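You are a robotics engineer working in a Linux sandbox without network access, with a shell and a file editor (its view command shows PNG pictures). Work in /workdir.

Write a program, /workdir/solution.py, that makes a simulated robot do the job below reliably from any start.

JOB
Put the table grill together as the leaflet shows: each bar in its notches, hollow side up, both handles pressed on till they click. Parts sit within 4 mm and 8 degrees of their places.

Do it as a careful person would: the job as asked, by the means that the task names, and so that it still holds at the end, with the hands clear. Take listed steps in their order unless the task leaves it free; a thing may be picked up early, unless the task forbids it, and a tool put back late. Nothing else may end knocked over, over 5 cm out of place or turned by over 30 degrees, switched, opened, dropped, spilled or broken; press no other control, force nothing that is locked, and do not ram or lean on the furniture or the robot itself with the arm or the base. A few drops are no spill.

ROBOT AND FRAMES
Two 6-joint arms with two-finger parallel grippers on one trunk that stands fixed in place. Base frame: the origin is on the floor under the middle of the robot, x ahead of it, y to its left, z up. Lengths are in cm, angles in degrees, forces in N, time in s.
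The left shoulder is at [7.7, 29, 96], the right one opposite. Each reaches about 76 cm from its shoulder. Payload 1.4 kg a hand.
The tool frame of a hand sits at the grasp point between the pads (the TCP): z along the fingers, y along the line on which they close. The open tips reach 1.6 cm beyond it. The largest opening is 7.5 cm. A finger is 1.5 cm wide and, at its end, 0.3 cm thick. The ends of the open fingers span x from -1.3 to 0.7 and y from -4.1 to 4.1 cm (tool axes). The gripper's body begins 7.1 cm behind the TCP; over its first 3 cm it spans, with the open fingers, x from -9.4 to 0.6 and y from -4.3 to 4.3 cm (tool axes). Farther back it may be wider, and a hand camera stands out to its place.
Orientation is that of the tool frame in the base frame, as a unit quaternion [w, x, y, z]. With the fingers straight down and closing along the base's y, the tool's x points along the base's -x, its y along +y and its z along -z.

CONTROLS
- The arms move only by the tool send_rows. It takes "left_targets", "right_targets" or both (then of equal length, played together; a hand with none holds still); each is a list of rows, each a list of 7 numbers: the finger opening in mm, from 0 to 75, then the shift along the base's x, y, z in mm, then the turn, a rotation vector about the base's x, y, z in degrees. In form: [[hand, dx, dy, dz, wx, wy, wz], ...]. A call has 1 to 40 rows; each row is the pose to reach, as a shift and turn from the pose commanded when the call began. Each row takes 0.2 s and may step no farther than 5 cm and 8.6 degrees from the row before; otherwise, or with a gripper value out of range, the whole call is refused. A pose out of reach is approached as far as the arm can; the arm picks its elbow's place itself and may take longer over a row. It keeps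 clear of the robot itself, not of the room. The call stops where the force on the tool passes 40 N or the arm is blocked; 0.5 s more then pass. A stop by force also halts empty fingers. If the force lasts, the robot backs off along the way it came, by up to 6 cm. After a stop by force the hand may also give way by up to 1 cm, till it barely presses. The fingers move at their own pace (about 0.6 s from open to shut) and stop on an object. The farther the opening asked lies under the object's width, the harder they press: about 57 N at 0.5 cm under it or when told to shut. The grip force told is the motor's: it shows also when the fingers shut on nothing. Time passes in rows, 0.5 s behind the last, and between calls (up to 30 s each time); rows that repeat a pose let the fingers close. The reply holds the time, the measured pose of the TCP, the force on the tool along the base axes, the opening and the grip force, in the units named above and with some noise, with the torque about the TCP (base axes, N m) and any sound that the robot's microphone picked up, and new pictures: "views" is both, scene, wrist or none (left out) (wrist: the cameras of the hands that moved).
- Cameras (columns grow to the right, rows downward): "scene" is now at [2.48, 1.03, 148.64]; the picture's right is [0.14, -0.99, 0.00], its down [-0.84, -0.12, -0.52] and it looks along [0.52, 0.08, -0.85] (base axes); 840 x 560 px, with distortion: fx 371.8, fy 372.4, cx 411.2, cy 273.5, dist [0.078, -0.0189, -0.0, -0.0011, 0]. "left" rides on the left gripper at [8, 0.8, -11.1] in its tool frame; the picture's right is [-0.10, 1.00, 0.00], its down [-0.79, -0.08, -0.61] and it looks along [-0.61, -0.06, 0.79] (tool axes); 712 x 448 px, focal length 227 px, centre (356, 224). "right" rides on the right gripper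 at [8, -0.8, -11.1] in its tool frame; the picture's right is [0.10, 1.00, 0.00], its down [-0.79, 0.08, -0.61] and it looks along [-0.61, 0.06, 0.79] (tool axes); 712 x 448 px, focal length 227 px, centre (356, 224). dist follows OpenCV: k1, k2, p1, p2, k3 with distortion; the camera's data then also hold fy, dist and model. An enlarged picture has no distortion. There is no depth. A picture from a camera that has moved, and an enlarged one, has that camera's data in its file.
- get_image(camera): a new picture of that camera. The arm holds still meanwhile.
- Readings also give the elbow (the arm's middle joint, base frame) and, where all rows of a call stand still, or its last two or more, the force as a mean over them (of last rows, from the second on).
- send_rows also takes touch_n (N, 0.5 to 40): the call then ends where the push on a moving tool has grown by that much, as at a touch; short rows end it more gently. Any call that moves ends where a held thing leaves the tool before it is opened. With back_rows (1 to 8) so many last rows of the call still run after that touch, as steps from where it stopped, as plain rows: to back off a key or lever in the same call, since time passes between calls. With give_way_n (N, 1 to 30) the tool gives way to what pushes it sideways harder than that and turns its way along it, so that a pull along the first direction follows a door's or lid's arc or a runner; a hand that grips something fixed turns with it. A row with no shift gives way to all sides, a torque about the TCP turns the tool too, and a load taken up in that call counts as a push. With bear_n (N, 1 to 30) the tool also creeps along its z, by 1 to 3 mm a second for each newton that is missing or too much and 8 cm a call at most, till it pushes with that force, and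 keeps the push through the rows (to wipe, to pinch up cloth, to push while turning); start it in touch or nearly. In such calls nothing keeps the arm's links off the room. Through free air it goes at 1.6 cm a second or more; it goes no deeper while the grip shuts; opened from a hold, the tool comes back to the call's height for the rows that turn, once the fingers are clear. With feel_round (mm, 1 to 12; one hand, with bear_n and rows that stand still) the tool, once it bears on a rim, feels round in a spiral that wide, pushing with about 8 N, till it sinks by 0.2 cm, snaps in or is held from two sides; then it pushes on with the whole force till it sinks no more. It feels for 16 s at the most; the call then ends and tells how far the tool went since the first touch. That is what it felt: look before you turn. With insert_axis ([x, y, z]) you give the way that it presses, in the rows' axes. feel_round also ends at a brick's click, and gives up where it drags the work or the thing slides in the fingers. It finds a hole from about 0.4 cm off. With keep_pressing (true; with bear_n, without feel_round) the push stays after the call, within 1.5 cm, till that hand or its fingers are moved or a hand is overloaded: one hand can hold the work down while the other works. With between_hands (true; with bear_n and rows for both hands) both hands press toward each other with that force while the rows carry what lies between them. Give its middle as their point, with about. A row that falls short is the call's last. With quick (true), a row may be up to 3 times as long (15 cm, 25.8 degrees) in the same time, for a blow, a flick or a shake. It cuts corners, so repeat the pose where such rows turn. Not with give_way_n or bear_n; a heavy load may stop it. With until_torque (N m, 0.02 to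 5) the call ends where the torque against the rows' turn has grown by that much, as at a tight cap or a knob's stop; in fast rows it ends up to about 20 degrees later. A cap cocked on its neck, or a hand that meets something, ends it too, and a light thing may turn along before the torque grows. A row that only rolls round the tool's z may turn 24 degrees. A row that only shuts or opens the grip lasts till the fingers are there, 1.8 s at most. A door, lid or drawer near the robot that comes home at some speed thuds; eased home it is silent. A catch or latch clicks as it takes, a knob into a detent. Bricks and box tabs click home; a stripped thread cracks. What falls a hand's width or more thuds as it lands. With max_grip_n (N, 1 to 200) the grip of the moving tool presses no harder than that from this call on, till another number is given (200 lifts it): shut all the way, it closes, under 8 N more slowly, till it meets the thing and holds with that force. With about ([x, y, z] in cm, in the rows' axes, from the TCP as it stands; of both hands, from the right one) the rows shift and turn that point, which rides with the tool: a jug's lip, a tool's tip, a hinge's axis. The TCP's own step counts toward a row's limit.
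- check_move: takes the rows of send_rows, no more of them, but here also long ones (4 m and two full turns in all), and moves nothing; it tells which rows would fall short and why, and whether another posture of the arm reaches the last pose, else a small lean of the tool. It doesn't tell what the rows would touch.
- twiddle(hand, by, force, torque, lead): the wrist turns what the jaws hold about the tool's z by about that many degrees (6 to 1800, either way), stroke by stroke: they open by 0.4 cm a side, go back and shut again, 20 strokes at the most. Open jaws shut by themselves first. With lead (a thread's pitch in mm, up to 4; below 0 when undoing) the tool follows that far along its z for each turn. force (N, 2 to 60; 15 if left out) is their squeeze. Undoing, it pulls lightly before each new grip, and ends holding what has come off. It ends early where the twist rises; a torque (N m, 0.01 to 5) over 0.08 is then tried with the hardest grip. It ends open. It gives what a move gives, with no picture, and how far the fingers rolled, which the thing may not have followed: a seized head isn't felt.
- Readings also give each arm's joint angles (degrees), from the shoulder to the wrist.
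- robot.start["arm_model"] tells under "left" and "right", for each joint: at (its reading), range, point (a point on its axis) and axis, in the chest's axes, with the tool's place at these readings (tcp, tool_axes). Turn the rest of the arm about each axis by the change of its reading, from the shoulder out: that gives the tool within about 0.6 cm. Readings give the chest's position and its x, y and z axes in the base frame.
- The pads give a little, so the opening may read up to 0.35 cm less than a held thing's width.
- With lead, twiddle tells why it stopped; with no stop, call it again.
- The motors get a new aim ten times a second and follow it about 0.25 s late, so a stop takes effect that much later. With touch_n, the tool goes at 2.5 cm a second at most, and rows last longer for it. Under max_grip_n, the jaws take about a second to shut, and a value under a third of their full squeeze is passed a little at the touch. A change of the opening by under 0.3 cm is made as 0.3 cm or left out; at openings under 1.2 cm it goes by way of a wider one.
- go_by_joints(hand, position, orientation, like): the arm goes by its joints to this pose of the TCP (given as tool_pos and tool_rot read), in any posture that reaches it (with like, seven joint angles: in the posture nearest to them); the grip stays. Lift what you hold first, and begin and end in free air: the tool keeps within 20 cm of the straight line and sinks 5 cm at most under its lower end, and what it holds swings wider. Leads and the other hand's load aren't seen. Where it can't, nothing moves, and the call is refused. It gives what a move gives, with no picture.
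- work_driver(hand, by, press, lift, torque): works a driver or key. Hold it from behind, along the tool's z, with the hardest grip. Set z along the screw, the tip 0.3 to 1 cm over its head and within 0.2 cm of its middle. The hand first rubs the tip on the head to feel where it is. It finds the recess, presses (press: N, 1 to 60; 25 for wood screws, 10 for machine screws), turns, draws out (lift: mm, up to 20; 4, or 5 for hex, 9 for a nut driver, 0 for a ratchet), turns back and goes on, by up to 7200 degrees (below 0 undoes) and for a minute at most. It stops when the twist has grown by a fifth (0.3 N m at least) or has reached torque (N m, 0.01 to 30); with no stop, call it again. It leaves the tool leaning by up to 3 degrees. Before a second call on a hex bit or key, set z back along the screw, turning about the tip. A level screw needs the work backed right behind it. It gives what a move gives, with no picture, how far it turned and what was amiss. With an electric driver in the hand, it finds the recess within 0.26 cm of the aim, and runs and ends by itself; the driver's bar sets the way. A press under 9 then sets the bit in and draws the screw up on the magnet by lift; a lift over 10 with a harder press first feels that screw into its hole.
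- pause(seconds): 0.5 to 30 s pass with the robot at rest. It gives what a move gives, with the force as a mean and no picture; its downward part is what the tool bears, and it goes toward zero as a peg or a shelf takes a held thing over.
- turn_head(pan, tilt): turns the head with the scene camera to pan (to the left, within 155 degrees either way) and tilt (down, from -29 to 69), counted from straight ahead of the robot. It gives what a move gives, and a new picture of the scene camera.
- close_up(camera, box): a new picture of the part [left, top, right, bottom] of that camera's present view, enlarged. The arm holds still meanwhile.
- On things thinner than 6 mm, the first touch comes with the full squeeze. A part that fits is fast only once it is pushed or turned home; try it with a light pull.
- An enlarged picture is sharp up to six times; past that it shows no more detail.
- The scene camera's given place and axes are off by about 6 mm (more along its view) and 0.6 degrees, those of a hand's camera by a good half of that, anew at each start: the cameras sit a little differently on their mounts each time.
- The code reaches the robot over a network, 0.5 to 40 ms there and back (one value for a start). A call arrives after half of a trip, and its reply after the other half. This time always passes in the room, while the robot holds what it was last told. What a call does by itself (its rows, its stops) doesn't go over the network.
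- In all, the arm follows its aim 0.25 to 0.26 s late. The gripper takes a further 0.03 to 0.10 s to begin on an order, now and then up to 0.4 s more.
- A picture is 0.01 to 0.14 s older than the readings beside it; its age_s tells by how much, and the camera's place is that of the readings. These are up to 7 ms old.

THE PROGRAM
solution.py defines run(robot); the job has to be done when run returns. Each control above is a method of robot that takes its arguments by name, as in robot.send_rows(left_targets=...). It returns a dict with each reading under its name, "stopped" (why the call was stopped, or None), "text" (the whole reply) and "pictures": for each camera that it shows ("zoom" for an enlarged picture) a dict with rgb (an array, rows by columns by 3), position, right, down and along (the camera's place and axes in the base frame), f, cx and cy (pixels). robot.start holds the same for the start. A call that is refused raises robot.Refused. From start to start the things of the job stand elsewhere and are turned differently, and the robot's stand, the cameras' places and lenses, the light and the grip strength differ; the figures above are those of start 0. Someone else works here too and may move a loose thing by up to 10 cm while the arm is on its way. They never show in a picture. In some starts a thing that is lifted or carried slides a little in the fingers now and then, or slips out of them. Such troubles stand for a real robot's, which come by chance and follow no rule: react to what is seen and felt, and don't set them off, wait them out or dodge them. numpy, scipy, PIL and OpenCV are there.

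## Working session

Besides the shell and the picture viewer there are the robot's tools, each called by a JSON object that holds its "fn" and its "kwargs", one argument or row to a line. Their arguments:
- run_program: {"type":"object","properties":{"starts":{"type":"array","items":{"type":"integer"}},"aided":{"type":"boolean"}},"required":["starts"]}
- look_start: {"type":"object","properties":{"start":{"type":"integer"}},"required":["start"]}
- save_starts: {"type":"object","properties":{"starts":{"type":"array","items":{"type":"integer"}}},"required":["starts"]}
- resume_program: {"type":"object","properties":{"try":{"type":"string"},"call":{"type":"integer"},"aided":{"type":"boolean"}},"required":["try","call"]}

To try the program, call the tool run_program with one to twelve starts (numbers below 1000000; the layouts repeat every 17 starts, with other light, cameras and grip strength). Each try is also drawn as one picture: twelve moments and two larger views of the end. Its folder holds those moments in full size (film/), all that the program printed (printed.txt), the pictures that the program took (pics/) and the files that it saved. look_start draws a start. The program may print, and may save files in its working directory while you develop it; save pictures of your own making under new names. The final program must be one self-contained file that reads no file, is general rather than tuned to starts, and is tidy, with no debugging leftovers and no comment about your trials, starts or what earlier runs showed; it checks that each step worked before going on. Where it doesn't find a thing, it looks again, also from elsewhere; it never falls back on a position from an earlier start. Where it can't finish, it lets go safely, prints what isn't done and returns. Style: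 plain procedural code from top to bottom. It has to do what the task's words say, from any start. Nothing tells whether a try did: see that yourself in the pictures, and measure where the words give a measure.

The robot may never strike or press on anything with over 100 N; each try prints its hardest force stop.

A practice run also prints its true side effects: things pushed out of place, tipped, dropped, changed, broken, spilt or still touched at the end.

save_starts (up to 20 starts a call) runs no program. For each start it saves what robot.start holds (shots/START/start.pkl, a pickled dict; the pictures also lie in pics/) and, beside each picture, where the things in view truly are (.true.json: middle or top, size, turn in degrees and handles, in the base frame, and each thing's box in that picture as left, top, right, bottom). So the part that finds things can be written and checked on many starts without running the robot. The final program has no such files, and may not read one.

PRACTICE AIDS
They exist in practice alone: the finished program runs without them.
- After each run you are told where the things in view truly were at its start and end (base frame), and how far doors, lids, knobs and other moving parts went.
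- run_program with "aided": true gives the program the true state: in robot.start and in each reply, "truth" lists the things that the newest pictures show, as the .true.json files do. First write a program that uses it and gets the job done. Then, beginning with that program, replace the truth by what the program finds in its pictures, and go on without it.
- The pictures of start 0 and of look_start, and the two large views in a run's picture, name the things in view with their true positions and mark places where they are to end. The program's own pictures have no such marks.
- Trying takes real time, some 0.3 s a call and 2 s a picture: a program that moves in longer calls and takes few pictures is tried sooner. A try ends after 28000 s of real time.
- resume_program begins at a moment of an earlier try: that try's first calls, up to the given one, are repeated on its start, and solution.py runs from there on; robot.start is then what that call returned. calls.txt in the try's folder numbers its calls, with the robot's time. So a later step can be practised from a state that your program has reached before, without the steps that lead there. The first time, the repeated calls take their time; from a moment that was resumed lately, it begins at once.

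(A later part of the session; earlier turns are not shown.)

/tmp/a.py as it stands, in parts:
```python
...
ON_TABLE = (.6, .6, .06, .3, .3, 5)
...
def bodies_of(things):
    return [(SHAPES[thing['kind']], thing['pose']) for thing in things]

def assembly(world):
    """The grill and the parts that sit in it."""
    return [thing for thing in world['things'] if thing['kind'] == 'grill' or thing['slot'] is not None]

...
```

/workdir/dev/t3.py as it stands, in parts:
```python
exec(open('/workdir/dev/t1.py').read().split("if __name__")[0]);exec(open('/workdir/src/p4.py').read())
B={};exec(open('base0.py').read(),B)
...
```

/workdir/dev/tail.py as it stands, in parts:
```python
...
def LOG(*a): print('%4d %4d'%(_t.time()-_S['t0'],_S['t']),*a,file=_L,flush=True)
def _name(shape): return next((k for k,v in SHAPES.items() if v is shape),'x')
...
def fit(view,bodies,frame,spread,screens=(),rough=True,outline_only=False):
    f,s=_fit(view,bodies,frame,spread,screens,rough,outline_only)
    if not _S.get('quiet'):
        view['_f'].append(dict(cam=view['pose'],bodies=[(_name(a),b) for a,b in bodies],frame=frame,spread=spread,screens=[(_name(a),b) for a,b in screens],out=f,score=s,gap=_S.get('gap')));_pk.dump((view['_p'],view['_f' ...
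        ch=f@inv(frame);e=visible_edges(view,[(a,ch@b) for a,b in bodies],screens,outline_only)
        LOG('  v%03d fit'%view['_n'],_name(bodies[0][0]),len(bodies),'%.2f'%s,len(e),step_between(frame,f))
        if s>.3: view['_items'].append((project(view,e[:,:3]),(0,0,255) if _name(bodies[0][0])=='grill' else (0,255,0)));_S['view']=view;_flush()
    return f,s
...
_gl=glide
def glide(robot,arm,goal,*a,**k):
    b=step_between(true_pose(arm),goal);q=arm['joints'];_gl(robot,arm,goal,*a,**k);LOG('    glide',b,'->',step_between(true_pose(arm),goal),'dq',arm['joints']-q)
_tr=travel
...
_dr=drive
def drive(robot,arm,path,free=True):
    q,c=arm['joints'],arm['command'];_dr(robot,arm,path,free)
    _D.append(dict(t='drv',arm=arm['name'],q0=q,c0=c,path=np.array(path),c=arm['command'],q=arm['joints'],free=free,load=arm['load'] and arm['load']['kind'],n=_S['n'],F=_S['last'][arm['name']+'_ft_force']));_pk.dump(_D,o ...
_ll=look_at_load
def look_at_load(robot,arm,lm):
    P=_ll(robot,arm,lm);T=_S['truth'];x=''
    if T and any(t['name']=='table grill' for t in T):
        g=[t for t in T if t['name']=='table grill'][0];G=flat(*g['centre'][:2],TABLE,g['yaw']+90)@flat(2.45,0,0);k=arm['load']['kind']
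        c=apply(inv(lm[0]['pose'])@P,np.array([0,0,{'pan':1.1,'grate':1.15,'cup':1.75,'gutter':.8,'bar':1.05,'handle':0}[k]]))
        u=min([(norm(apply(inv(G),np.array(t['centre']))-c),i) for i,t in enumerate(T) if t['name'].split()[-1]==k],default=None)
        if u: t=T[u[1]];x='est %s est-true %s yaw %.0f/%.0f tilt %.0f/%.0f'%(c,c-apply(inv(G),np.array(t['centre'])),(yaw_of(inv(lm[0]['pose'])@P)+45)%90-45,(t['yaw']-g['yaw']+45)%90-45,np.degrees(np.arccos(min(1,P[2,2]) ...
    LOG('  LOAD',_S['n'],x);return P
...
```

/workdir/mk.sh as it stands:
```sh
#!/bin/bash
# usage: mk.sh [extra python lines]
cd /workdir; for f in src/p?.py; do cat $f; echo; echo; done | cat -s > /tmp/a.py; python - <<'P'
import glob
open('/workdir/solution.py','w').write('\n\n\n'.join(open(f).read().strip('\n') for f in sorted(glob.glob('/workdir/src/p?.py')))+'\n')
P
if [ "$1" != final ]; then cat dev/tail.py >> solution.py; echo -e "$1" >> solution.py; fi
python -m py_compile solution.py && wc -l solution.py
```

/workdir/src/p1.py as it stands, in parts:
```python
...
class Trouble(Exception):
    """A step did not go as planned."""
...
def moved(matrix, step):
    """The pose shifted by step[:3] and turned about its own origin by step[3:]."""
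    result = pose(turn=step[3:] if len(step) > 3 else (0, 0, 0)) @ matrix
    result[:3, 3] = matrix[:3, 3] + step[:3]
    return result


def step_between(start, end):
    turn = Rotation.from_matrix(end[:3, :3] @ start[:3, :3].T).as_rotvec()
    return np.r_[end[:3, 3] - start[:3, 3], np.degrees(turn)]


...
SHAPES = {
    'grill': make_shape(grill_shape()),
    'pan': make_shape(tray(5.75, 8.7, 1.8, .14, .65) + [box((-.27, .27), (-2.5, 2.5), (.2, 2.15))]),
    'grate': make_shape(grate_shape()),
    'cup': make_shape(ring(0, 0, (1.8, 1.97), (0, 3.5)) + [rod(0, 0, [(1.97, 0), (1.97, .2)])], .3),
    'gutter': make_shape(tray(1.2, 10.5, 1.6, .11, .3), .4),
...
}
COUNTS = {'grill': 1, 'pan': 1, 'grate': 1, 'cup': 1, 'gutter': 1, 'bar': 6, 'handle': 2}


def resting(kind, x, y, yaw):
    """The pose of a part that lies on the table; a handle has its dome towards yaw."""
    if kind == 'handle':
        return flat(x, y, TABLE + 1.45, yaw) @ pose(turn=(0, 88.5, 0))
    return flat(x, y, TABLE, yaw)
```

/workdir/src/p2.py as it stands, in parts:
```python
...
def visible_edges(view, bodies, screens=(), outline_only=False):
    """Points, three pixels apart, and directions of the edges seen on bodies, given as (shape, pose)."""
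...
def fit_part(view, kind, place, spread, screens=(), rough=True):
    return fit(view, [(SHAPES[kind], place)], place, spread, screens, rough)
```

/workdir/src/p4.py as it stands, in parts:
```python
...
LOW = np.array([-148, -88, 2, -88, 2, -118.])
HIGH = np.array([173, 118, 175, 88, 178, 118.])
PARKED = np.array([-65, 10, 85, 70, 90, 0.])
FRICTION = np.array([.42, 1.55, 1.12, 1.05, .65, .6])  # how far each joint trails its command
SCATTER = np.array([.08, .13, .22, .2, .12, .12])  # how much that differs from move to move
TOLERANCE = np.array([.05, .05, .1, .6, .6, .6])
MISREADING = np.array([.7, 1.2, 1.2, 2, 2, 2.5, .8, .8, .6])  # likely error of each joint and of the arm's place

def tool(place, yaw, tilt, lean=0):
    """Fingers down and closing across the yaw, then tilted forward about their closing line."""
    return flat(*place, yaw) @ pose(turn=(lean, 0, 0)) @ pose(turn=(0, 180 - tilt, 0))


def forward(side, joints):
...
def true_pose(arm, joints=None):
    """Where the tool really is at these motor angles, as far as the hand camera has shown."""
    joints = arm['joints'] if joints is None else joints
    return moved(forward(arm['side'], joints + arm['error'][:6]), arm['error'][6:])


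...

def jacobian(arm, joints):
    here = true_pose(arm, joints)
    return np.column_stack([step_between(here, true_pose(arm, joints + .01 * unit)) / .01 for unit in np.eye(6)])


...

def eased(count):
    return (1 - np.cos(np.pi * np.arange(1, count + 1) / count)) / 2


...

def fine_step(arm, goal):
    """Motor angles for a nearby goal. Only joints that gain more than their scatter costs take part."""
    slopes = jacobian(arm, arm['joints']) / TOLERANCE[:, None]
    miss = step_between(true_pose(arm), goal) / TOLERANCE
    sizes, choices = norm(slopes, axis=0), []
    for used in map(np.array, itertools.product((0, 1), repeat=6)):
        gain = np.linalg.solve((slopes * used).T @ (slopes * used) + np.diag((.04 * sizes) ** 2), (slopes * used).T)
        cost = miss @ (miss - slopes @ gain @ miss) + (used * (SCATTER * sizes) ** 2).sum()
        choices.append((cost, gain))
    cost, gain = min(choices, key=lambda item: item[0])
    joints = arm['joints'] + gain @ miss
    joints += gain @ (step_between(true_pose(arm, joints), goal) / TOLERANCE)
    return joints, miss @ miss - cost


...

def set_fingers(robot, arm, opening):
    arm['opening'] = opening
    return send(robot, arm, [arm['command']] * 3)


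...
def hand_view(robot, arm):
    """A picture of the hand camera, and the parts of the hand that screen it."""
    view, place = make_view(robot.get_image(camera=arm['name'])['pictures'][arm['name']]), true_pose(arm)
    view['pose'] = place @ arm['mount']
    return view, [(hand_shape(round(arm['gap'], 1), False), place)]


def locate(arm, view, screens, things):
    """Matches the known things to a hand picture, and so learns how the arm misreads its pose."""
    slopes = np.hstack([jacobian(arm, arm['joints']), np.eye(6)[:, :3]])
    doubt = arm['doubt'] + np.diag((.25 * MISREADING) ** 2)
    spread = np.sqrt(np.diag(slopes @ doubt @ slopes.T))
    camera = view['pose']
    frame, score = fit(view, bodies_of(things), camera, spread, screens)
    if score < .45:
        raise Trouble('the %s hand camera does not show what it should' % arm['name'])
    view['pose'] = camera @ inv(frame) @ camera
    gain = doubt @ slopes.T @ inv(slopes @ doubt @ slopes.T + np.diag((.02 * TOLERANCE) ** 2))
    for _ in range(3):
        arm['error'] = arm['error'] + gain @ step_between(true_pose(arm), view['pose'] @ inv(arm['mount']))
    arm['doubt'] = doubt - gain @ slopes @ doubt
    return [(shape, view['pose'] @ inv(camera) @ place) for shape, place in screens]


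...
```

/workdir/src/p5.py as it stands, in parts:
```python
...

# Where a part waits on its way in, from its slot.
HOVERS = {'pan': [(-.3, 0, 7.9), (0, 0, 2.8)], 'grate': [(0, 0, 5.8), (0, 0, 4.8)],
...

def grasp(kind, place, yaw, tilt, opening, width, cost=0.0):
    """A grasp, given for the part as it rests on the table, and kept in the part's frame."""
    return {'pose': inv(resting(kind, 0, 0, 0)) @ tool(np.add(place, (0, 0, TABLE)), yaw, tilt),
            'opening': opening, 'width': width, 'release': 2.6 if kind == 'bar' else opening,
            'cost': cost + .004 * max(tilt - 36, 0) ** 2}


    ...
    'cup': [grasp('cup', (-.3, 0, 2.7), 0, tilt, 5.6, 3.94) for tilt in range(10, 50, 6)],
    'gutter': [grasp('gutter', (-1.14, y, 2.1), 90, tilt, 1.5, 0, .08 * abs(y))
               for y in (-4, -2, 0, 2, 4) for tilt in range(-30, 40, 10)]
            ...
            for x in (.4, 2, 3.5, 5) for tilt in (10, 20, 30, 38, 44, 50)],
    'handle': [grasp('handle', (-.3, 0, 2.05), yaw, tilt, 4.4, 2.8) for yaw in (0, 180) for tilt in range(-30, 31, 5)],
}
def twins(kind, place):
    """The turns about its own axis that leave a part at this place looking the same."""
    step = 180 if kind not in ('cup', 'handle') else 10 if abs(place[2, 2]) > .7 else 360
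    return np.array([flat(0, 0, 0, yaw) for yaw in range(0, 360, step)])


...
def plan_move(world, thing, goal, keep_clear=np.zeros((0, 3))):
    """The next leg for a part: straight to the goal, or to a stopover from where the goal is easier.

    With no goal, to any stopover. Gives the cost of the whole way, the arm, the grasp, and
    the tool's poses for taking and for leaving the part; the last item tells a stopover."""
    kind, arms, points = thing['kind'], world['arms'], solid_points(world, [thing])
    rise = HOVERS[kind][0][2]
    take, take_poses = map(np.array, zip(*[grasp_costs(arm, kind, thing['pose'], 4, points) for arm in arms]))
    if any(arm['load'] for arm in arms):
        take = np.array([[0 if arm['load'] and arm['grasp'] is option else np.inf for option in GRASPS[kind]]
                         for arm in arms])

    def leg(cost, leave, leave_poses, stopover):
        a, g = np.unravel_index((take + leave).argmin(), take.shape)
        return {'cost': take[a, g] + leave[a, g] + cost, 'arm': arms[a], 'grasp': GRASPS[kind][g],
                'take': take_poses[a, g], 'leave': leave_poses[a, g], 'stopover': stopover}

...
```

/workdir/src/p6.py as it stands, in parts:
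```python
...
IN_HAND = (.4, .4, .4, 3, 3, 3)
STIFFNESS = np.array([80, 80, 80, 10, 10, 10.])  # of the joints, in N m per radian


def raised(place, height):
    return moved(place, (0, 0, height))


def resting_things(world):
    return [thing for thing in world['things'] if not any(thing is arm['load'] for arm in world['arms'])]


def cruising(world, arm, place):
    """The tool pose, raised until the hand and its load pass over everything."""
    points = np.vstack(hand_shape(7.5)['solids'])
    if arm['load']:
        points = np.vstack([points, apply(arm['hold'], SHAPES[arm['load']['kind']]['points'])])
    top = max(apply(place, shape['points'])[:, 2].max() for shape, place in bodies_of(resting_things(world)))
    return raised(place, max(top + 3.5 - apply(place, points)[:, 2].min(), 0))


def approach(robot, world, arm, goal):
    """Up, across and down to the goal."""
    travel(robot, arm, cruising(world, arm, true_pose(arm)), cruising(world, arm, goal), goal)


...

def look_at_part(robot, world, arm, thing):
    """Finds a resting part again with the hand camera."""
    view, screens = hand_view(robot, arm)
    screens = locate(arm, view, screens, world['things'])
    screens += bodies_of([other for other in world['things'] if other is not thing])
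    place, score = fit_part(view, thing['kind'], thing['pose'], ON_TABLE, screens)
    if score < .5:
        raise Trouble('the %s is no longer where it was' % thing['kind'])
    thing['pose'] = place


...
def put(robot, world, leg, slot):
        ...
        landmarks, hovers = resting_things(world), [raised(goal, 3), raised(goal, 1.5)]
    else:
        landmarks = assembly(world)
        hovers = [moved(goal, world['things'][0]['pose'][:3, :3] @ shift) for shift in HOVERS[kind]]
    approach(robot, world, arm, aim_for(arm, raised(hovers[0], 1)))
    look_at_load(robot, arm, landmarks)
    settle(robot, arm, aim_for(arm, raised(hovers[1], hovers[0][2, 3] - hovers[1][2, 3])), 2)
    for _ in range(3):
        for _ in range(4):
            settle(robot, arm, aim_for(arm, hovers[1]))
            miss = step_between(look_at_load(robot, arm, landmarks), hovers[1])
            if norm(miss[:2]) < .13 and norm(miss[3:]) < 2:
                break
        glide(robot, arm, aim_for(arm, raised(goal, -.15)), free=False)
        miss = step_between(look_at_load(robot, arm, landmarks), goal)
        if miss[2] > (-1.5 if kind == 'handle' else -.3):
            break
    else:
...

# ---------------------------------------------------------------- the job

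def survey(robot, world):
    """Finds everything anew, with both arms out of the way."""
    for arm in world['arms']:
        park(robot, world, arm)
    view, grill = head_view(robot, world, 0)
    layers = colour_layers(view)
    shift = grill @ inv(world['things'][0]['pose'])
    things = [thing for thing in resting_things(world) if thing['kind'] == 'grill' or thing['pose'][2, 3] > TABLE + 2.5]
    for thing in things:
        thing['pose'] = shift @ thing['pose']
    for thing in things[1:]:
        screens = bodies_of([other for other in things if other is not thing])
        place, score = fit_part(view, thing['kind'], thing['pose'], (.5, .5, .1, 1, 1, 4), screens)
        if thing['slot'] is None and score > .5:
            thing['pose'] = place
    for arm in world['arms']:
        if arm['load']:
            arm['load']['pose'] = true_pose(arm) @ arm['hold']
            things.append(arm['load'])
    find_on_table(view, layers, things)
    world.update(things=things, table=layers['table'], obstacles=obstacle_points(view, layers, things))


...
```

View /workdir/pics/o1.png

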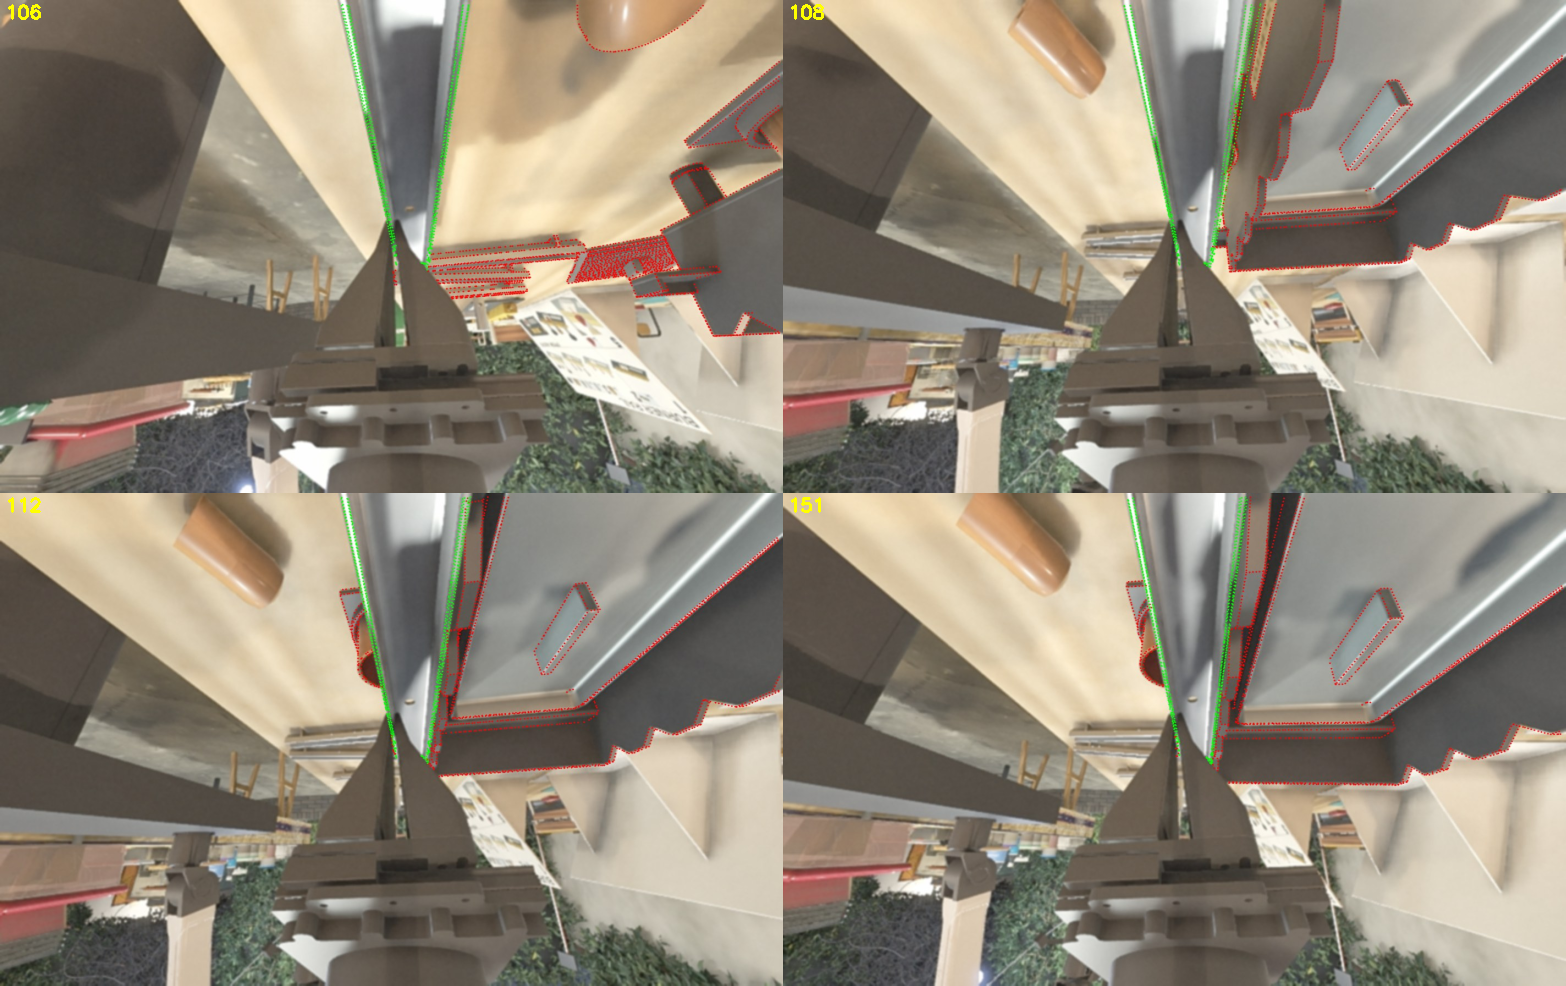

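```bash
cd /workdir; python - <<'EOF'
s=open('src/p4.py').read()
a=s.index("FRICTION = ");b=s.index("MISREADING =")
s=s[:a]+'''STIFFNESS = np.array([80, 80, 80, 10, 10, 10.])  # in N m per radian
PLAY = np.array([.18, .1, .04, .05, .05, .05])  # how far a link can be to either side of its motor
FRICTION = np.array([.6, .4, .85, .85, .72, .7])  # how far a moving link trails its command
LOAD_FRICTION = np.array([0, 3.5, .5, .4, .65, 0])  # how that grows with the joint's give under load
SCATTER = np.array([.08, .15, .25, .2, .12, .12])  # how much it differs from move to move
TOLERANCE = np.array([.05, .05, .2, .9, .9, .45])
'''+s[b:]
a=s.index("def jacobian");b=s.index("def eased")
s=s[:a]+'''def jacobian(arm, joints, hold=np.eye(4)):
    """How the tool, or a frame that it holds, moves for a degree of each joint."""
    here = true_pose(arm, joints) @ hold
    return np.column_stack([step_between(here, true_pose(arm, joints + .01 * unit) @ hold) / .01 for unit in np.eye(6)])


def give(arm, joints, force):
    """How far each joint yields to a force at the held part, or at the tool."""
    return np.degrees(np.degrees(force @ jacobian(arm, joints, arm['hold'])[:3] / 100) / STIFFNESS)


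def new_arm(name, side):
    return {'name': name, 'side': side, 'joints': PARKED, 'error': np.zeros(9), 'doubt': np.diag(MISREADING ** 2),
            'extra': np.zeros((3, 6)), 'opening': 7.5, 'load': None, 'hold': np.eye(4), 'parked': False}


def take_readings(arm, reply):
    name = arm['name']
    motors = np.delete(reply[name + '_joint angles'], 2)
    miss = reply[name + '_tool_pos'] - forward(arm['side'], motors)[:3, 3]
    arm['motors'] = motors + np.linalg.pinv(jacobian(arm, motors)[:3], .05) @ miss
    arm['joints'] = np.clip(arm['joints'], arm['motors'] - PLAY, arm['motors'] + PLAY)
    arm['gap'] = reply[name + '_opening']


def send(robot, arm, commands, **options):
    """Sends joint commands as rows, split up where a step would be too long."""
    rows, previous = [forward(arm['side'], arm['command'])], arm['command']
    arm['parked'] = False
    for command in commands:
        step = step_between(rows[-1], forward(arm['side'], command))
        count = int(max(norm(step[:3]) / 4.3, norm(step[3:]) / 7.5)) + 1
        rows += [forward(arm['side'], joints) for joints in np.linspace(previous, command, count + 1)[1:]]
        previous = command
    for first in range(0, len(rows) - 1, 20):
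        targets = [[10. * arm['opening'], *(step_between(rows[first], row) * (10, 10, 10, 1, 1, 1)).tolist()]
                   for row in rows[first + 1:first + 21]]
        reply = robot.send_rows(views='none', **{arm['name'] + '_targets': targets}, **options)
        take_readings(arm, reply)
        if reply['stopped']:
            arm['command'] = arm['motors']
            if 'left the tool' in reply['stopped']:
                let_go(arm)
            raise Trouble('the %s arm %s' % (arm['name'], reply['stopped']))
    arm['command'] = previous
    return reply


def let_go(arm):
    arm.update(load=None, hold=np.eye(4))


def command_for(arm, joints, heading=np.zeros(6, int)):
    """The command that bears the load at these angles, and overcomes the friction along the heading."""
    soft = give(arm, joints, (0, 0, -1))
    weight = WEIGHTS[arm['load']['kind']] if arm['load'] else 0
    lead = heading * (FRICTION + LOAD_FRICTION * abs(soft)) + arm['extra'][heading, range(6)]
    return joints - (weight + .3) * soft + lead


def drive(robot, arm, path, free=True):
    """Follows joint angles and then rests; a move through free air teaches how far to lead each joint."""
    path = np.clip([arm['joints'], *path], LOW, HIGH)
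    commands, heading = [], np.zeros(6, int)
    for index, joints in enumerate(path):
        change = path[min(index + 2, len(path) - 1)] - joints
        heading = np.where(abs(change) > .01, np.sign(change), heading).astype(int)
        commands.append(command_for(arm, joints, heading))
    send(robot, arm, commands + [commands[-1]] + [command_for(arm, path[-1])] * free)
    arm['joints'] = np.clip(path[max(len(path) - 4, 0)], arm['motors'] - PLAY, arm['motors'] + PLAY)
    if free:
        short = np.clip(path[-1] - arm['joints'], -.8, .8) * abs(heading)
        arm['extra'][heading, range(6)] = np.clip(arm['extra'][heading, range(6)] + .5 * short, -1.2, 1.2)


'''+s[b:]
a=s.index("def fine_step");b=s.index("def set_fingers")
s=s[:a]+'''def carried(arm, joints=None):
    """The pose of the held part, or of the tool if it is empty."""
    return true_pose(arm, joints) @ arm['hold']


def tolerance(arm):
    return TOLERANCE * (1, 1, 1, 1, 1, 20 if arm['load'] and arm['load']['kind'] in ROUND else 1)


def misfit(arm, goal):
    return norm(step_between(carried(arm), goal) / tolerance(arm))


def fine_step(arm, goal):
    """Joint angles for a nearby goal. Only joints that gain more than their scatter costs take part."""
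    slopes = jacobian(arm, arm['joints'], arm['hold']) / tolerance(arm)[:, None]
    miss = step_between(carried(arm), goal) / tolerance(arm)
    sizes, choices = norm(slopes, axis=0), []
    for used in map(np.array, list(itertools.product((0, 1), repeat=6))[1:]):
        gain = np.linalg.solve((slopes * used).T @ (slopes * used) + np.diag((.04 * sizes) ** 2), (slopes * used).T)
        choices.append((miss @ (miss - slopes @ gain @ miss) + (used * (SCATTER * sizes) ** 2).sum(), gain))
    gain = min(choices, key=lambda item: item[0])[1]
    joints = arm['joints'] + gain @ miss
    return joints + gain @ (step_between(carried(arm, joints), goal) / tolerance(arm))


def glide(robot, arm, joints, free=True):
    """One short and slow move."""
    count = int(norm(carried(arm, joints)[:3, 3] - carried(arm)[:3, 3]) / .8) + 1
    drive(robot, arm, arm['joints'] + eased(count)[:, None] * (joints - arm['joints']), free)


def settle(robot, arm, goal, limit=3.0, rounds=4):
    """Corrects until the readings put the held part, or the empty tool, at the goal."""
    for _ in range(rounds):
        if misfit(arm, goal) < limit:
            break
        glide(robot, arm, fine_step(arm, goal))


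def on_arc(arm, gate, height):
    """The pose about this high over the gate from which the shoulder alone lowers the load through it."""
    slope = jacobian(arm, arm['joints'], arm['hold'])[:, 1]
    return moved(gate, slope / slope[2] * np.clip(carried(arm)[2, 3] - gate[2, 3], height - .1, height + .3))


def sink(robot, arm, level):
    """Lowers the load to this level with the shoulder alone, whose scatter is then along the way."""
    slope = jacobian(arm, arm['joints'], arm['hold'])[2, 1]
    glide(robot, arm, arm['joints'] + np.eye(6)[1] * (level - carried(arm)[2, 3]) / slope, free=False)


'''+s[b:]
s=s.replace("    return send(robot, arm, [arm['command']] * 3)","    return send(robot, arm, [command_for(arm, arm['joints'])] * 3)")
s=s.replace("np.diag((.02 * TOLERANCE) ** 2)","1e-6 * np.eye(6)")
open('src/p4.py','w').write(s)

s=open('src/p1.py').read()
s=s.replace("'bar': 6, 'handle': 2}\n","""'bar': 6, 'handle': 2}
WEIGHTS = {'pan': 2.1, 'grate': 3.0, 'cup': .4, 'gutter': .5, 'bar': 1.2, 'handle': .2}  # in N
ROUND = ('cup', 'handle')
""")
s=s.replace('''def resting(kind''','''def ends_of(kind, axis):
    """The shape of a long part with only the edges at its two ends."""
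    shape = SHAPES[kind]
    keep = abs(shape['points'][:, axis]) > shape['points'][:, axis].max() - .05
    return {**shape, **{key: shape[key][keep] for key in ('points', 'along', 'normal', 'normal2', 'smooth')}}


def resting(kind''').replace('''    keep = abs(shape['points'][:, axis]) > shape['points'][:, axis].max() - .05
''','''    keep = abs(shape['points']).max(1) > shape['points'].max() - .15
''').replace("def ends_of(kind, axis):","def ends_of(kind):")
open('src/p1.py','w').write(s)

s=open('src/p5.py').read()
a=s.index("# Where a part waits");b=s.index("def grasp(")
s=s[:a]+'''# The way in, from the slot: where a part waits first, and then for each narrow passage
# the height at which it is lined up and the height at which it has to be right.
WAITS = {'pan': (-.3, 0, 8.2), 'grate': (0, 0, 6.2), 'cup': (-1.6, 0, 2.4), 'gutter': (-1.6, 0, 2.4),
         'bar': (0, 0, 3.4), 'handle': (0, 0, 3.8)}
GATES = {'pan': [(2.8, 1.9), (1.3, .4)], 'grate': [(4.8, 3.9), (3.2, 2.5), (1.6, .8)], 'cup': [(1.2, .45)],
         'gutter': [(1.35, .55)], 'bar': [(1.9, 1.0)], 'handle': [(2.5, 1.8)]}


'''+s[b:]
s=s.replace("HOVERS[kind][0][2]","WAITS[kind][2]")
a=s.index("    'gutter': [grasp");b=s.index("    'handle': [grasp")
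s=s[:a]+'''    'gutter': [grasp('gutter', (-1.14, -2.6 * k, 2.0), 90 * k, tilt, 1.5, .15, .001 * (tilt - 15) ** 2)
               for k in (1, -1) for tilt in range(-25, 40, 10)],
    'bar': [grasp('bar', (-x, 0, 2.45), 0, tilt, 3.1, 2, .03 * x * x)
            for x in (2, 3.5, 5) for tilt in (10, 20, 30, 38, 44, 50)],
'''+s[b:]
s=s.replace("kind not in ('cup', 'handle')","kind not in ROUND")
open('src/p5.py','w').write(s)

s=open('src/p6.py').read()
s=s.replace("STIFFNESS = np.array([80, 80, 80, 10, 10, 10.])  # of the joints, in N m per radian\n","")
s=s.replace("top + 3.5 - apply","top + 3 - apply")
a=s.index("def look_at_part");b=s.index("# ---------------------------------------------------------------- the job")
s=s[:a]+'''def match(view, shape, place, screens):
    """The share of a shape's edges that the picture shows right at this place."""
    return fit(view, [(shape, place)], place, np.zeros(6), screens, rough=False)[1]


def is_there(view, kind, place, screens):
    """Whether the picture shows the part at this place; a long one has to end where it should."""
    shapes = [SHAPES[kind]] + ([ends_of(kind)] if kind in ('bar', 'gutter') else [])
    return all(match(view, shape, place, screens) > least for shape, least in zip(shapes, (.5, .35)))


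def look_at_part(robot, world, arm, thing):
    """Finds a resting part again with the hand camera."""
    view, screens = hand_view(robot, arm)
    screens = locate(arm, view, screens, world['things'])
    screens += bodies_of([other for other in world['things'] if other is not thing])
    place = fit_part(view, thing['kind'], thing['pose'], ON_TABLE, screens)[0]
    if not is_there(view, thing['kind'], place, screens):
        raise Trouble('the %s is no longer where it was' % thing['kind'])
    thing['pose'] = place


def look_at_load(robot, arm, landmarks, margin=.05):
    """Finds the hand among the landmarks, and whether the part has slid in it."""
    kind, shape = arm['load']['kind'], SHAPES[arm['load']['kind']]
    view, screens = hand_view(robot, arm)
    *hand, (_, expected) = locate(arm, view, screens + [(shape, carried(arm))], landmarks)
    screens = hand + bodies_of(landmarks)
    seen, whole = (len(visible_edges(view, [(shape, expected)], these)) for these in (screens, hand))
    if seen > .7 * whole:
        place, score = fit_part(view, kind, expected, IN_HAND, screens)
        if score > max(.5, match(view, shape, expected, screens) + margin):
            arm['hold'] = arm['hold'] @ inv(expected) @ place


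def pick(robot, world, thing, leg):
    arm, option = leg['arm'], leg['grasp']
    thing['pose'] = leg['take'] @ inv(option['pose'])
    arm['opening'] = option['opening']
    approach(robot, world, arm, raised(leg['take'], 4.5))
    for limit in (5, 3):
        look_at_part(robot, world, arm, thing)
        goal = thing['pose'] @ option['pose']
        settle(robot, arm, raised(goal, 2.2), limit)
    settle(robot, arm, goal, 4, 2)
    set_fingers(robot, arm, 0)
    if abs(arm['gap'] - option['width']) > .5:
        set_fingers(robot, arm, option['opening'])
        raise Trouble('the fingers missed the %s' % thing['kind'])
    thing['slot'] = None
    arm.update(load=thing, grasp=option, hold=inv(true_pose(arm)) @ thing['pose'])
    arm['hold'][1, 3] = inv(option['pose'])[1, 3]
    settle(robot, arm, raised(carried(arm), 2.5), 8, 2)
    look_at_load(robot, arm, resting_things(world), 0)


def press_home(robot, arm):
    """Pushes straight down, harder and harder, until it clicks."""
    start, push = command_for(arm, arm['joints']), give(arm, arm['joints'], (0, 0, -1))
    clicked = False
    for force in np.arange(2, 33, 2):
        clicked = 'click' in send(robot, arm, [start + force * push])['text']
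        if clicked:
            break
    send(robot, arm, np.linspace(arm['command'], command_for(arm, arm['joints']), 8))
    return clicked


def lower(robot, arm, goal, gates, landmarks):
    """Lets the load down through the gates; tells whether it got to the goal."""
    for index, (height, narrow) in enumerate(gates):
        gate = raised(goal, narrow)
        for _ in range(3):
            for _ in range(6):
                settle(robot, arm, on_arc(arm, gate, height - narrow), 1.9, 1)
            if index == 0:
                look_at_load(robot, arm, landmarks)
            if misfit(arm, on_arc(arm, gate, height - narrow)) < 2.5:
                break
        level = goal[2, 3] + (gates[index + 1][0] if index + 1 < len(gates) else -.2)
        sink(robot, arm, level)
        if carried(arm)[2, 3] > level + .5:
            break
    look_at_load(robot, arm, landmarks)
    return carried(arm)[2, 3] - goal[2, 3] < (1.5 if arm['load']['kind'] == 'handle' else .35)


def put(robot, world, leg, slot):
    arm = leg['arm']
    thing, goal = arm['load'], leg['leave'] @ inv(leg['grasp']['pose'])
    kind = thing['kind']
    if leg['stopover']:
        landmarks, wait, gates = resting_things(world), raised(goal, 3), [(1.2, .2)]
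    else:
        landmarks, wait, gates = assembly(world), moved(goal, world['things'][0]['pose'][:3, :3] @ WAITS[kind]), GATES[kind]
    approach(robot, world, arm, wait @ inv(arm['hold']))
    look_at_load(robot, arm, landmarks)
    settle(robot, arm, raised(goal, wait[2, 3] - goal[2, 3]), 8, 2)
    if not any(lower(robot, arm, goal, gates, landmarks) for _ in range(3)):
        raise Trouble('the %s does not go down into its place' % kind)
    if kind == 'handle' and not leg['stopover']:
        press_home(robot, arm)
        look_at_load(robot, arm, landmarks)
    thing.update(pose=goal, slot=None if leg['stopover'] else slot)
    let_go(arm)
    set_fingers(robot, arm, leg['grasp']['release'])
    settle(robot, arm, raised(true_pose(arm), 2.5), rounds=1)


'''+s[b:]
s=s.replace("arm['load']['pose'] = true_pose(arm) @ arm['hold']","arm['load']['pose'] = carried(arm)")
s=s.replace('''                for arm in world['arms']:
                    if arm['load'] and arm['gap'] < arm['grasp']['width'] - .5:
                        arm['load'] = None
''','')
s=s.replace("        for _ in range(4):\n            try:","        for _ in range(3):\n            try:")
open('src/p6.py','w').write(s)

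s=open('dev/tail.py').read()
s=s.replace("""def glide(robot,arm,goal,*a,**k):
    b=step_between(true_pose(arm),goal);q=arm['joints'];_gl(robot,arm,goal,*a,**k);LOG('    glide',b,'->',step_between(true_pose(arm),goal),'dq',arm['joints']-q)""",
"""def glide(robot,arm,joints,*a,**k):
    goal=carried(arm,joints);b=step_between(carried(arm),goal);q=arm['joints'];_gl(robot,arm,joints,*a,**k);LOG('    glide',b[:3],'left',step_between(carried(arm),goal)[:3],'want',joints-q,'short',joints-arm['joints'])""")
s=s.replace("def look_at_load(robot,arm,lm):\n    P=_ll(robot,arm,lm);","def look_at_load(robot,arm,lm,*a):\n    _ll(robot,arm,lm,*a);P=carried(arm);")
s=s.replace("    if not _S.get('quiet'):\n","    if not _S.get('quiet') and not np.any(spread): LOG('  v%03d match'%view['_n'],_name(bodies[0][0]),'%.2f'%s)\n    elif not _S.get('quiet'):\n")
s=s.replace("q,c=arm['joints'],arm['command'];_dr(robot,arm,path,free)","q,c,x=arm['joints'],arm['command'],arm['extra'].copy();_dr(robot,arm,path,free)").replace("c=arm['command'],q=arm['joints'],free","x=x,hold=arm['hold'],m=arm['motors'],q=arm['joints'],free")
open('dev/tail.py','w').write(s)
EOF
./mk.sh "STEPS=[0,1,3,6,10]"; cd dev; python t4.py 0 1 3 9 11
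```

```text
1265 solution.py
0 [58.  4.] pa:L0.4(-4/38>0/38) gr:R3.0(-31/42>40/42)L0.5(-50/39>0/39) cu:R0.8 gu:L0.5 ba:R6.6 ba:R1.0 ba:R1.2 ba:L0.7 ba:L0.7 ba:L6.4 ha:R2.1 ha:L0.5 3 s
1 [58. 11.] pa:L0.2(5/36>2/36) gr:R2.9(22/39>12/39)L0.5(12/39>2/39) cu:L0.7 gu:L0.4 ba:R10.1L6.7 ba:L1.1 ba:L0.8 ba:L0.7 ba:L0.6 ba:L6.4 ha:L2.5R0.3 ha:L0.4 8 s
3 [63. -5.] pa:L3.6(-2/42>0/42)R0.9(0/44>0/44) gr:R1.4(-35/48>0/48) cu:R0.7 gu:R0.7 ba:R6.5 ba:R0.8 ba:R1.0 ba:R1.7 ba:L1.5 ba:L7.0 ha:R4.1 ha:L1.2 2 s
9 [58.  4.] pa:L0.3(11/38>0/38) gr:R3.1(7/42>50/42)L0.5(-40/39>0/39) cu:L0.7 gu:L0.5 ba:R6.5 ba:R0.8 ba:L1.1 ba:L1.5 ba:L0.7 ba:L6.5 ha:L2.5R0.3 ha:L2.5L0.3 8 s
11 [62.  6.] pa:L0.6(1/40>0/40) gr:R3.4(-4/42>0/42)L0.7(0/42>0/42) cu:L0.7 gu:L0.6 ba:R6.9 ba:R1.5 ba:L1.3 ba:L0.8 ba:L1.2 ba:L6.5 ha:L2.6R0.4 ha:L2.9 4 s
```

{"fn": "run_program", "kwargs": {
  "starts": [0,1,9,11],
  "aided": true
}}

```text
start 0: the program crashed; ended at 564 s after 350 calls; force stops 0; side effects: tg handle1 is still touched; picture: runs/011_start0/film.png
truly, at the start (base frame, cm): table grill middle [55.8, 4.5, 79.2], turned -89.0 degrees; ash pan middle [64.8, 32.4, 75.1], turned -94.0 degrees; coal grate middle [67.1, -30.3, 75.1], turned 149.0 degrees; grease cup middle [39.5, -35.7, 75.8], turned -177.0 degrees; grease gutter middle [33.0, 4.3, 74.8], turned -88.0 degrees; grill bar middle [41.5, 24.5, 75.0], turned -90.0 degrees; grill bar middle [41.2, 30.0, 75.0], turned -95.0 degrees; grill bar middle [42.1, 41.7, 75.0], turned -127.0 degrees; grill bar middle [41.1, -15.0, 75.0], turned -89.0 degrees; grill bar middle [41.3, -22.3, 75.0], turned -78.0 degrees; grill bar middle [41.1, -2.6, 75.0], turned -9.0 degrees; wooden handle middle [32.5, 18.7, 75.5], turned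 -87.0 degrees; wooden handle middle [39.5, 12.1, 75.5], turned 17.0 degrees; long mixer tube middle [40.0, -42.0, 77.7], turned -90.0 degrees
truly, at the end (base frame, cm): table grill middle [54.0, 2.8, 79.2], turned -101.0 degrees; ash pan middle [56.4, 2.5, 79.0], turned -101.0 degrees; coal grate middle [56.3, 2.5, 81.5], turned -101.0 degrees; grease cup middle [39.5, -35.7, 75.8], turned -177.0 degrees; grease gutter middle [47.3, 4.4, 82.0], turned -102.0 degrees; grill bar middle [41.5, 24.5, 75.0], turned -90.0 degrees; grill bar middle [41.2, 30.0, 75.0], turned -95.0 degrees; grill bar middle [42.1, 41.7, 75.0], turned -127.0 degrees; grill bar middle [41.1, -15.0, 75.0], turned -89.0 degrees; grill bar middle [56.1, 0.6, 84.1], turned -101.0 degrees; grill bar middle [41.1, -2.6, 75.0], turned -9.0 degrees; wooden handle middle [32.5, 18.7, 75.5], turned -87.0 degrees; wooden handle middle [8.7, -74.1, 108.4], turned -71.0 degrees
the right hand camera does not show what it should
the bar is no longer where it was
the right arm stopped in row 1 (right hand): the arm was blocked; the commanded pose is now the measured one
the right hand camera does not show what it should
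Traceback (most recent call last):
  File "solution.py", line 1264, in run
    _run(_R(robot));LOG('END')
    ~~~~^^^^^^^^^^^
  File "solution.py", line 1170, in run
    survey(robot, world)
    ~~~~~~^^^^^^^^^^^^^^
  File "solution.py", line 1102, in survey
    park(robot, world, arm)
    ~~~~^^^^^^^^^^^^^^^^^^^
  File "solution.py", line 984, in park
    travel(robot, arm, true_pose(arm, PARKED), pace=3.2)
    ~~~~~~^^^^^^^^^^^^^^^^^^^^^^^^^^^^^^^^^^^^^^^^^^^^^^
  File "solution.py", line 1216, in travel
    _tr(robot,arm,*w,**k);LOG('   travel',_desc(w[-1]),step_between(true_pose(arm),w[-1]),'q',arm['joints'].round())
    ~~~^^^^^^^^^^^^^^^^^^
  File "solution.py", line 679, in travel
    drive(robot, arm, joints_for(arm, poses)[0])
    ~~~~~^^^^^^^^^^^^^^^^^^^^^^^^^^^^^^^^^^^^^^^
  File "solution.py", line 1226, in drive
    q,c,x=arm['joints'],arm['command'],arm['extra'].copy();_dr(robot,arm,path,free)
                                                           ~~~^^^^^^^^^^^^^^^^^^^^^
  File "solution.py", line 657, in drive
    send(robot, arm, commands + [commands[-1]] + [command_for(arm, path[-1])] * free)
    ~~~~^^^^^^^^^^^^^^^^^^^^^^^^^^^^^^^^^^^^^^^^^^^^^^^^^^^^^^^^^^^^^^^^^^^^^^^^^^^^^
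  File "solution.py", line 626, in send
    reply = robot.send_rows(views='none', **{arm['name'] + '_targets': targets}, **options)
  File "solution.py", line 1246, in g
    r=f(*a,**k);_S['n']+=1;_S['t']=r.get('t',_S['t']);_S['last']=r
Refused: row 9 steps farther than a row can; nothing moved

start 1: the program ran to its end; ended at 1067 s after 729 calls; force stops 0; side effects: none; picture: runs/011_start1/film.png
truly, at the start (base frame, cm): table grill middle [56.7, 10.3, 79.2], turned -88.0 degrees; ash pan middle [60.9, 40.4, 75.1], turned -85.0 degrees; coal grate middle [65.1, -22.0, 75.1], turned -68.0 degrees; grease cup middle [41.3, 2.7, 75.8], turned -82.0 degrees; grease gutter middle [34.6, 4.8, 74.8], turned -93.0 degrees; grill bar middle [42.5, 30.1, 75.0], turned -90.0 degrees; grill bar middle [43.2, 35.0, 75.0], turned -87.0 degrees; grill bar middle [42.4, 44.6, 75.0], turned 111.0 degrees; grill bar middle [42.2, -10.4, 75.0], turned -88.0 degrees; grill bar middle [40.2, -17.9, 75.0], turned -102.0 degrees; grill bar middle [43.5, -30.9, 75.0], turned 93.0 degrees; wooden handle middle [38.3, 22.1, 75.5], turned -87.0 degrees; wooden handle middle [40.8, 13.8, 75.5], turned 120.0 degrees; long mixer tube middle [40.0, -37.0, 77.7], turned -90.0 degrees; short mixer tube middle [38.0, -45.0, 76.5], turned -90.0 degrees; long mixer tube middle [47.0, -42.0, 77.7], turned -90.0 degrees
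truly, at the end (base frame, cm): table grill middle [56.7, 10.3, 79.2], turned -88.0 degrees; ash pan middle [59.2, 10.4, 79.0], turned -88.0 degrees; coal grate middle [43.1, 9.0, 79.4], turned -88.0 degrees; grease cup middle [36.2, 2.2, 75.8], turned -85.0 degrees; grease gutter middle [32.5, 4.9, 74.8], turned -101.0 degrees; grill bar middle [42.5, 30.1, 75.0], turned -90.0 degrees; grill bar middle [43.2, 35.0, 75.0], turned -87.0 degrees; grill bar middle [42.4, 44.6, 75.0], turned 111.0 degrees; grill bar middle [42.2, -10.4, 75.0], turned -88.0 degrees; grill bar middle [59.2, 8.6, 84.1], turned -88.0 degrees; grill bar middle [43.9, -6.2, 75.0], turned 90.0 degrees; wooden handle middle [38.3, 22.1, 75.5], turned -87.0 degrees; wooden handle middle [37.0, 13.6, 75.5], turned -180.0 degrees; brass jet middle [38.0, -59.0, 75.1], turned -90.0 degrees; brass jet middle [38.0, -53.0, 75.1], turned -90.0 degrees; brass jet middle [38.0, -65.0, 75.1], turned -90.0 degrees
the left arm stopped in row 7 (left hand): the held thing left the tool; the commanded pose is now the measured one
the grate does not go down into its place
the grate does not go down into its place
the grate does not go down into its place
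the grate does not go down into its place
the left arm stopped in row 4 (left hand): the held thing left the tool; the commanded pose is now the measured one
the left hand camera does not show what it should
the left hand camera does not show what it should
the handle is no longer where it was

start 9: the program ran to its end; ended at 880 s after 588 calls; force stops 0; side effects: tg handle1 is still touched; picture: runs/011_start9/film.png
truly, at the start (base frame, cm): table grill middle [55.1, 5.0, 79.2], turned -90.0 degrees; ash pan middle [61.3, 36.9, 75.1], turned -79.0 degrees; coal grate middle [69.1, -23.7, 75.1], turned -173.0 degrees; grease cup middle [38.8, 2.9, 75.8], turned -156.0 degrees; grease gutter middle [31.2, 0.6, 74.8], turned -89.0 degrees; grill bar middle [41.5, 24.5, 75.0], turned -90.0 degrees; grill bar middle [39.3, 28.1, 75.0], turned -90.0 degrees; grill bar middle [40.2, 35.5, 75.0], turned -68.0 degrees; grill bar middle [41.7, -14.8, 75.0], turned -97.0 degrees; grill bar middle [39.4, -20.3, 75.0], turned -94.0 degrees; grill bar middle [41.8, -29.6, 75.0], turned -81.0 degrees; wooden handle middle [41.7, 20.1, 75.5], turned -173.0 degrees; wooden handle middle [39.0, 12.6, 75.5], turned -156.0 degrees; long mixer tube middle [40.0, -42.0, 77.7], turned -90.0 degrees
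truly, at the end (base frame, cm): table grill middle [55.1, 5.0, 79.2], turned -90.0 degrees; ash pan middle [57.7, 4.9, 79.0], turned -90.0 degrees; coal grate middle [57.5, 5.1, 81.5], turned -90.0 degrees; grease cup middle [38.8, 2.9, 75.8], turned -156.0 degrees; grease gutter middle [48.0, 5.2, 82.0], turned -90.0 degrees; grill bar middle [41.5, 24.5, 75.0], turned -90.0 degrees; grill bar middle [39.3, 28.1, 75.0], turned -90.0 degrees; grill bar middle [40.2, 35.5, 75.0], turned -68.0 degrees; grill bar middle [41.7, -14.8, 75.0], turned -97.0 degrees; grill bar middle [39.4, -20.3, 75.0], turned -94.0 degrees; grill bar middle [57.4, 3.2, 84.1], turned -90.0 degrees; wooden handle middle [41.7, 20.1, 75.5], turned -173.0 degrees; wooden handle middle [20.0, -61.2, 100.4], turned 74.0 degrees; brass jet middle [38.0, -58.0, 75.1], turned -90.0 degrees; brass jet middle [38.0, -64.0, 75.1], turned -90.0 degrees; short mixer tube middle [38.0, -50.0, 76.5], turned -90.0 degrees
the grate does not go down into its place
the right arm stopped in row 1 (right hand): the arm was blocked; the commanded pose is now the measured one
the right arm stopped in row 1 (right hand): the arm was blocked; the commanded pose is now the measured one

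start 11: the program ran to its end; ended at 704 s after 425 calls; force stops 0; side effects: tg handle1 is still touched; picture: runs/011_start11/film.png
truly, at the start (base frame, cm): table grill middle [60.1, 5.0, 79.2], turned -90.0 degrees; ash pan middle [64.2, 33.3, 75.1], turned -89.0 degrees; coal grate middle [67.7, -25.1, 75.1], turned 86.0 degrees; grease cup middle [46.1, 9.6, 75.8], turned 180.0 degrees; grease gutter middle [40.2, 7.2, 74.8], turned -91.0 degrees; grill bar middle [46.7, 25.0, 75.0], turned -87.0 degrees; grill bar middle [46.4, 30.7, 75.0], turned -91.0 degrees; grill bar middle [46.5, 34.5, 75.0], turned -90.0 degrees; grill bar middle [45.5, -14.8, 75.0], turned -89.0 degrees; grill bar middle [46.3, -22.0, 75.0], turned -84.0 degrees; grill bar middle [45.2, -30.7, 75.0], turned 67.0 degrees; wooden handle middle [51.6, 46.5, 75.5], turned -8.0 degrees; wooden handle middle [38.8, 44.4, 75.5], turned 106.0 degrees; long mixer tube middle [45.0, -42.0, 77.7], turned -90.0 degrees
truly, at the end (base frame, cm): table grill middle [60.1, 5.0, 79.2], turned -90.0 degrees; ash pan middle [62.3, 4.8, 79.0], turned -90.0 degrees; coal grate middle [62.3, 5.0, 81.5], turned 90.0 degrees; grease cup middle [46.1, 9.6, 75.8], turned 180.0 degrees; grease gutter middle [40.2, 7.2, 74.8], turned -91.0 degrees; grill bar middle [46.7, 25.0, 75.0], turned -87.0 degrees; grill bar middle [46.4, 30.7, 75.0], turned -91.0 degrees; grill bar middle [46.5, 34.5, 75.0], turned -90.0 degrees; grill bar middle [45.5, -14.8, 75.0], turned -89.0 degrees; grill bar middle [46.3, -22.0, 75.0], turned -84.0 degrees; grill bar middle [62.5, 3.2, 84.1], turned 90.0 degrees; wooden handle middle [51.6, 46.5, 75.5], turned -8.0 degrees; wooden handle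 middle [20.5, -59.9, 100.5], turned 127.0 degrees; brass jet middle [43.0, -58.0, 75.1], turned -90.0 degrees; short mixer tube middle [43.0, -50.0, 76.5], turned -90.0 degrees; brass jet middle [43.0, -64.0, 75.1], turned -90.0 degrees
the grate does not go down into its place
the gutter is no longer where it was
the gutter is no longer where it was
the gutter is no longer where it was
the right arm stopped in row 1 (right hand): the arm was blocked; the commanded pose is now the measured one
the right arm stopped in row 1 (right hand): the arm was blocked; the commanded pose is now the measured one
```

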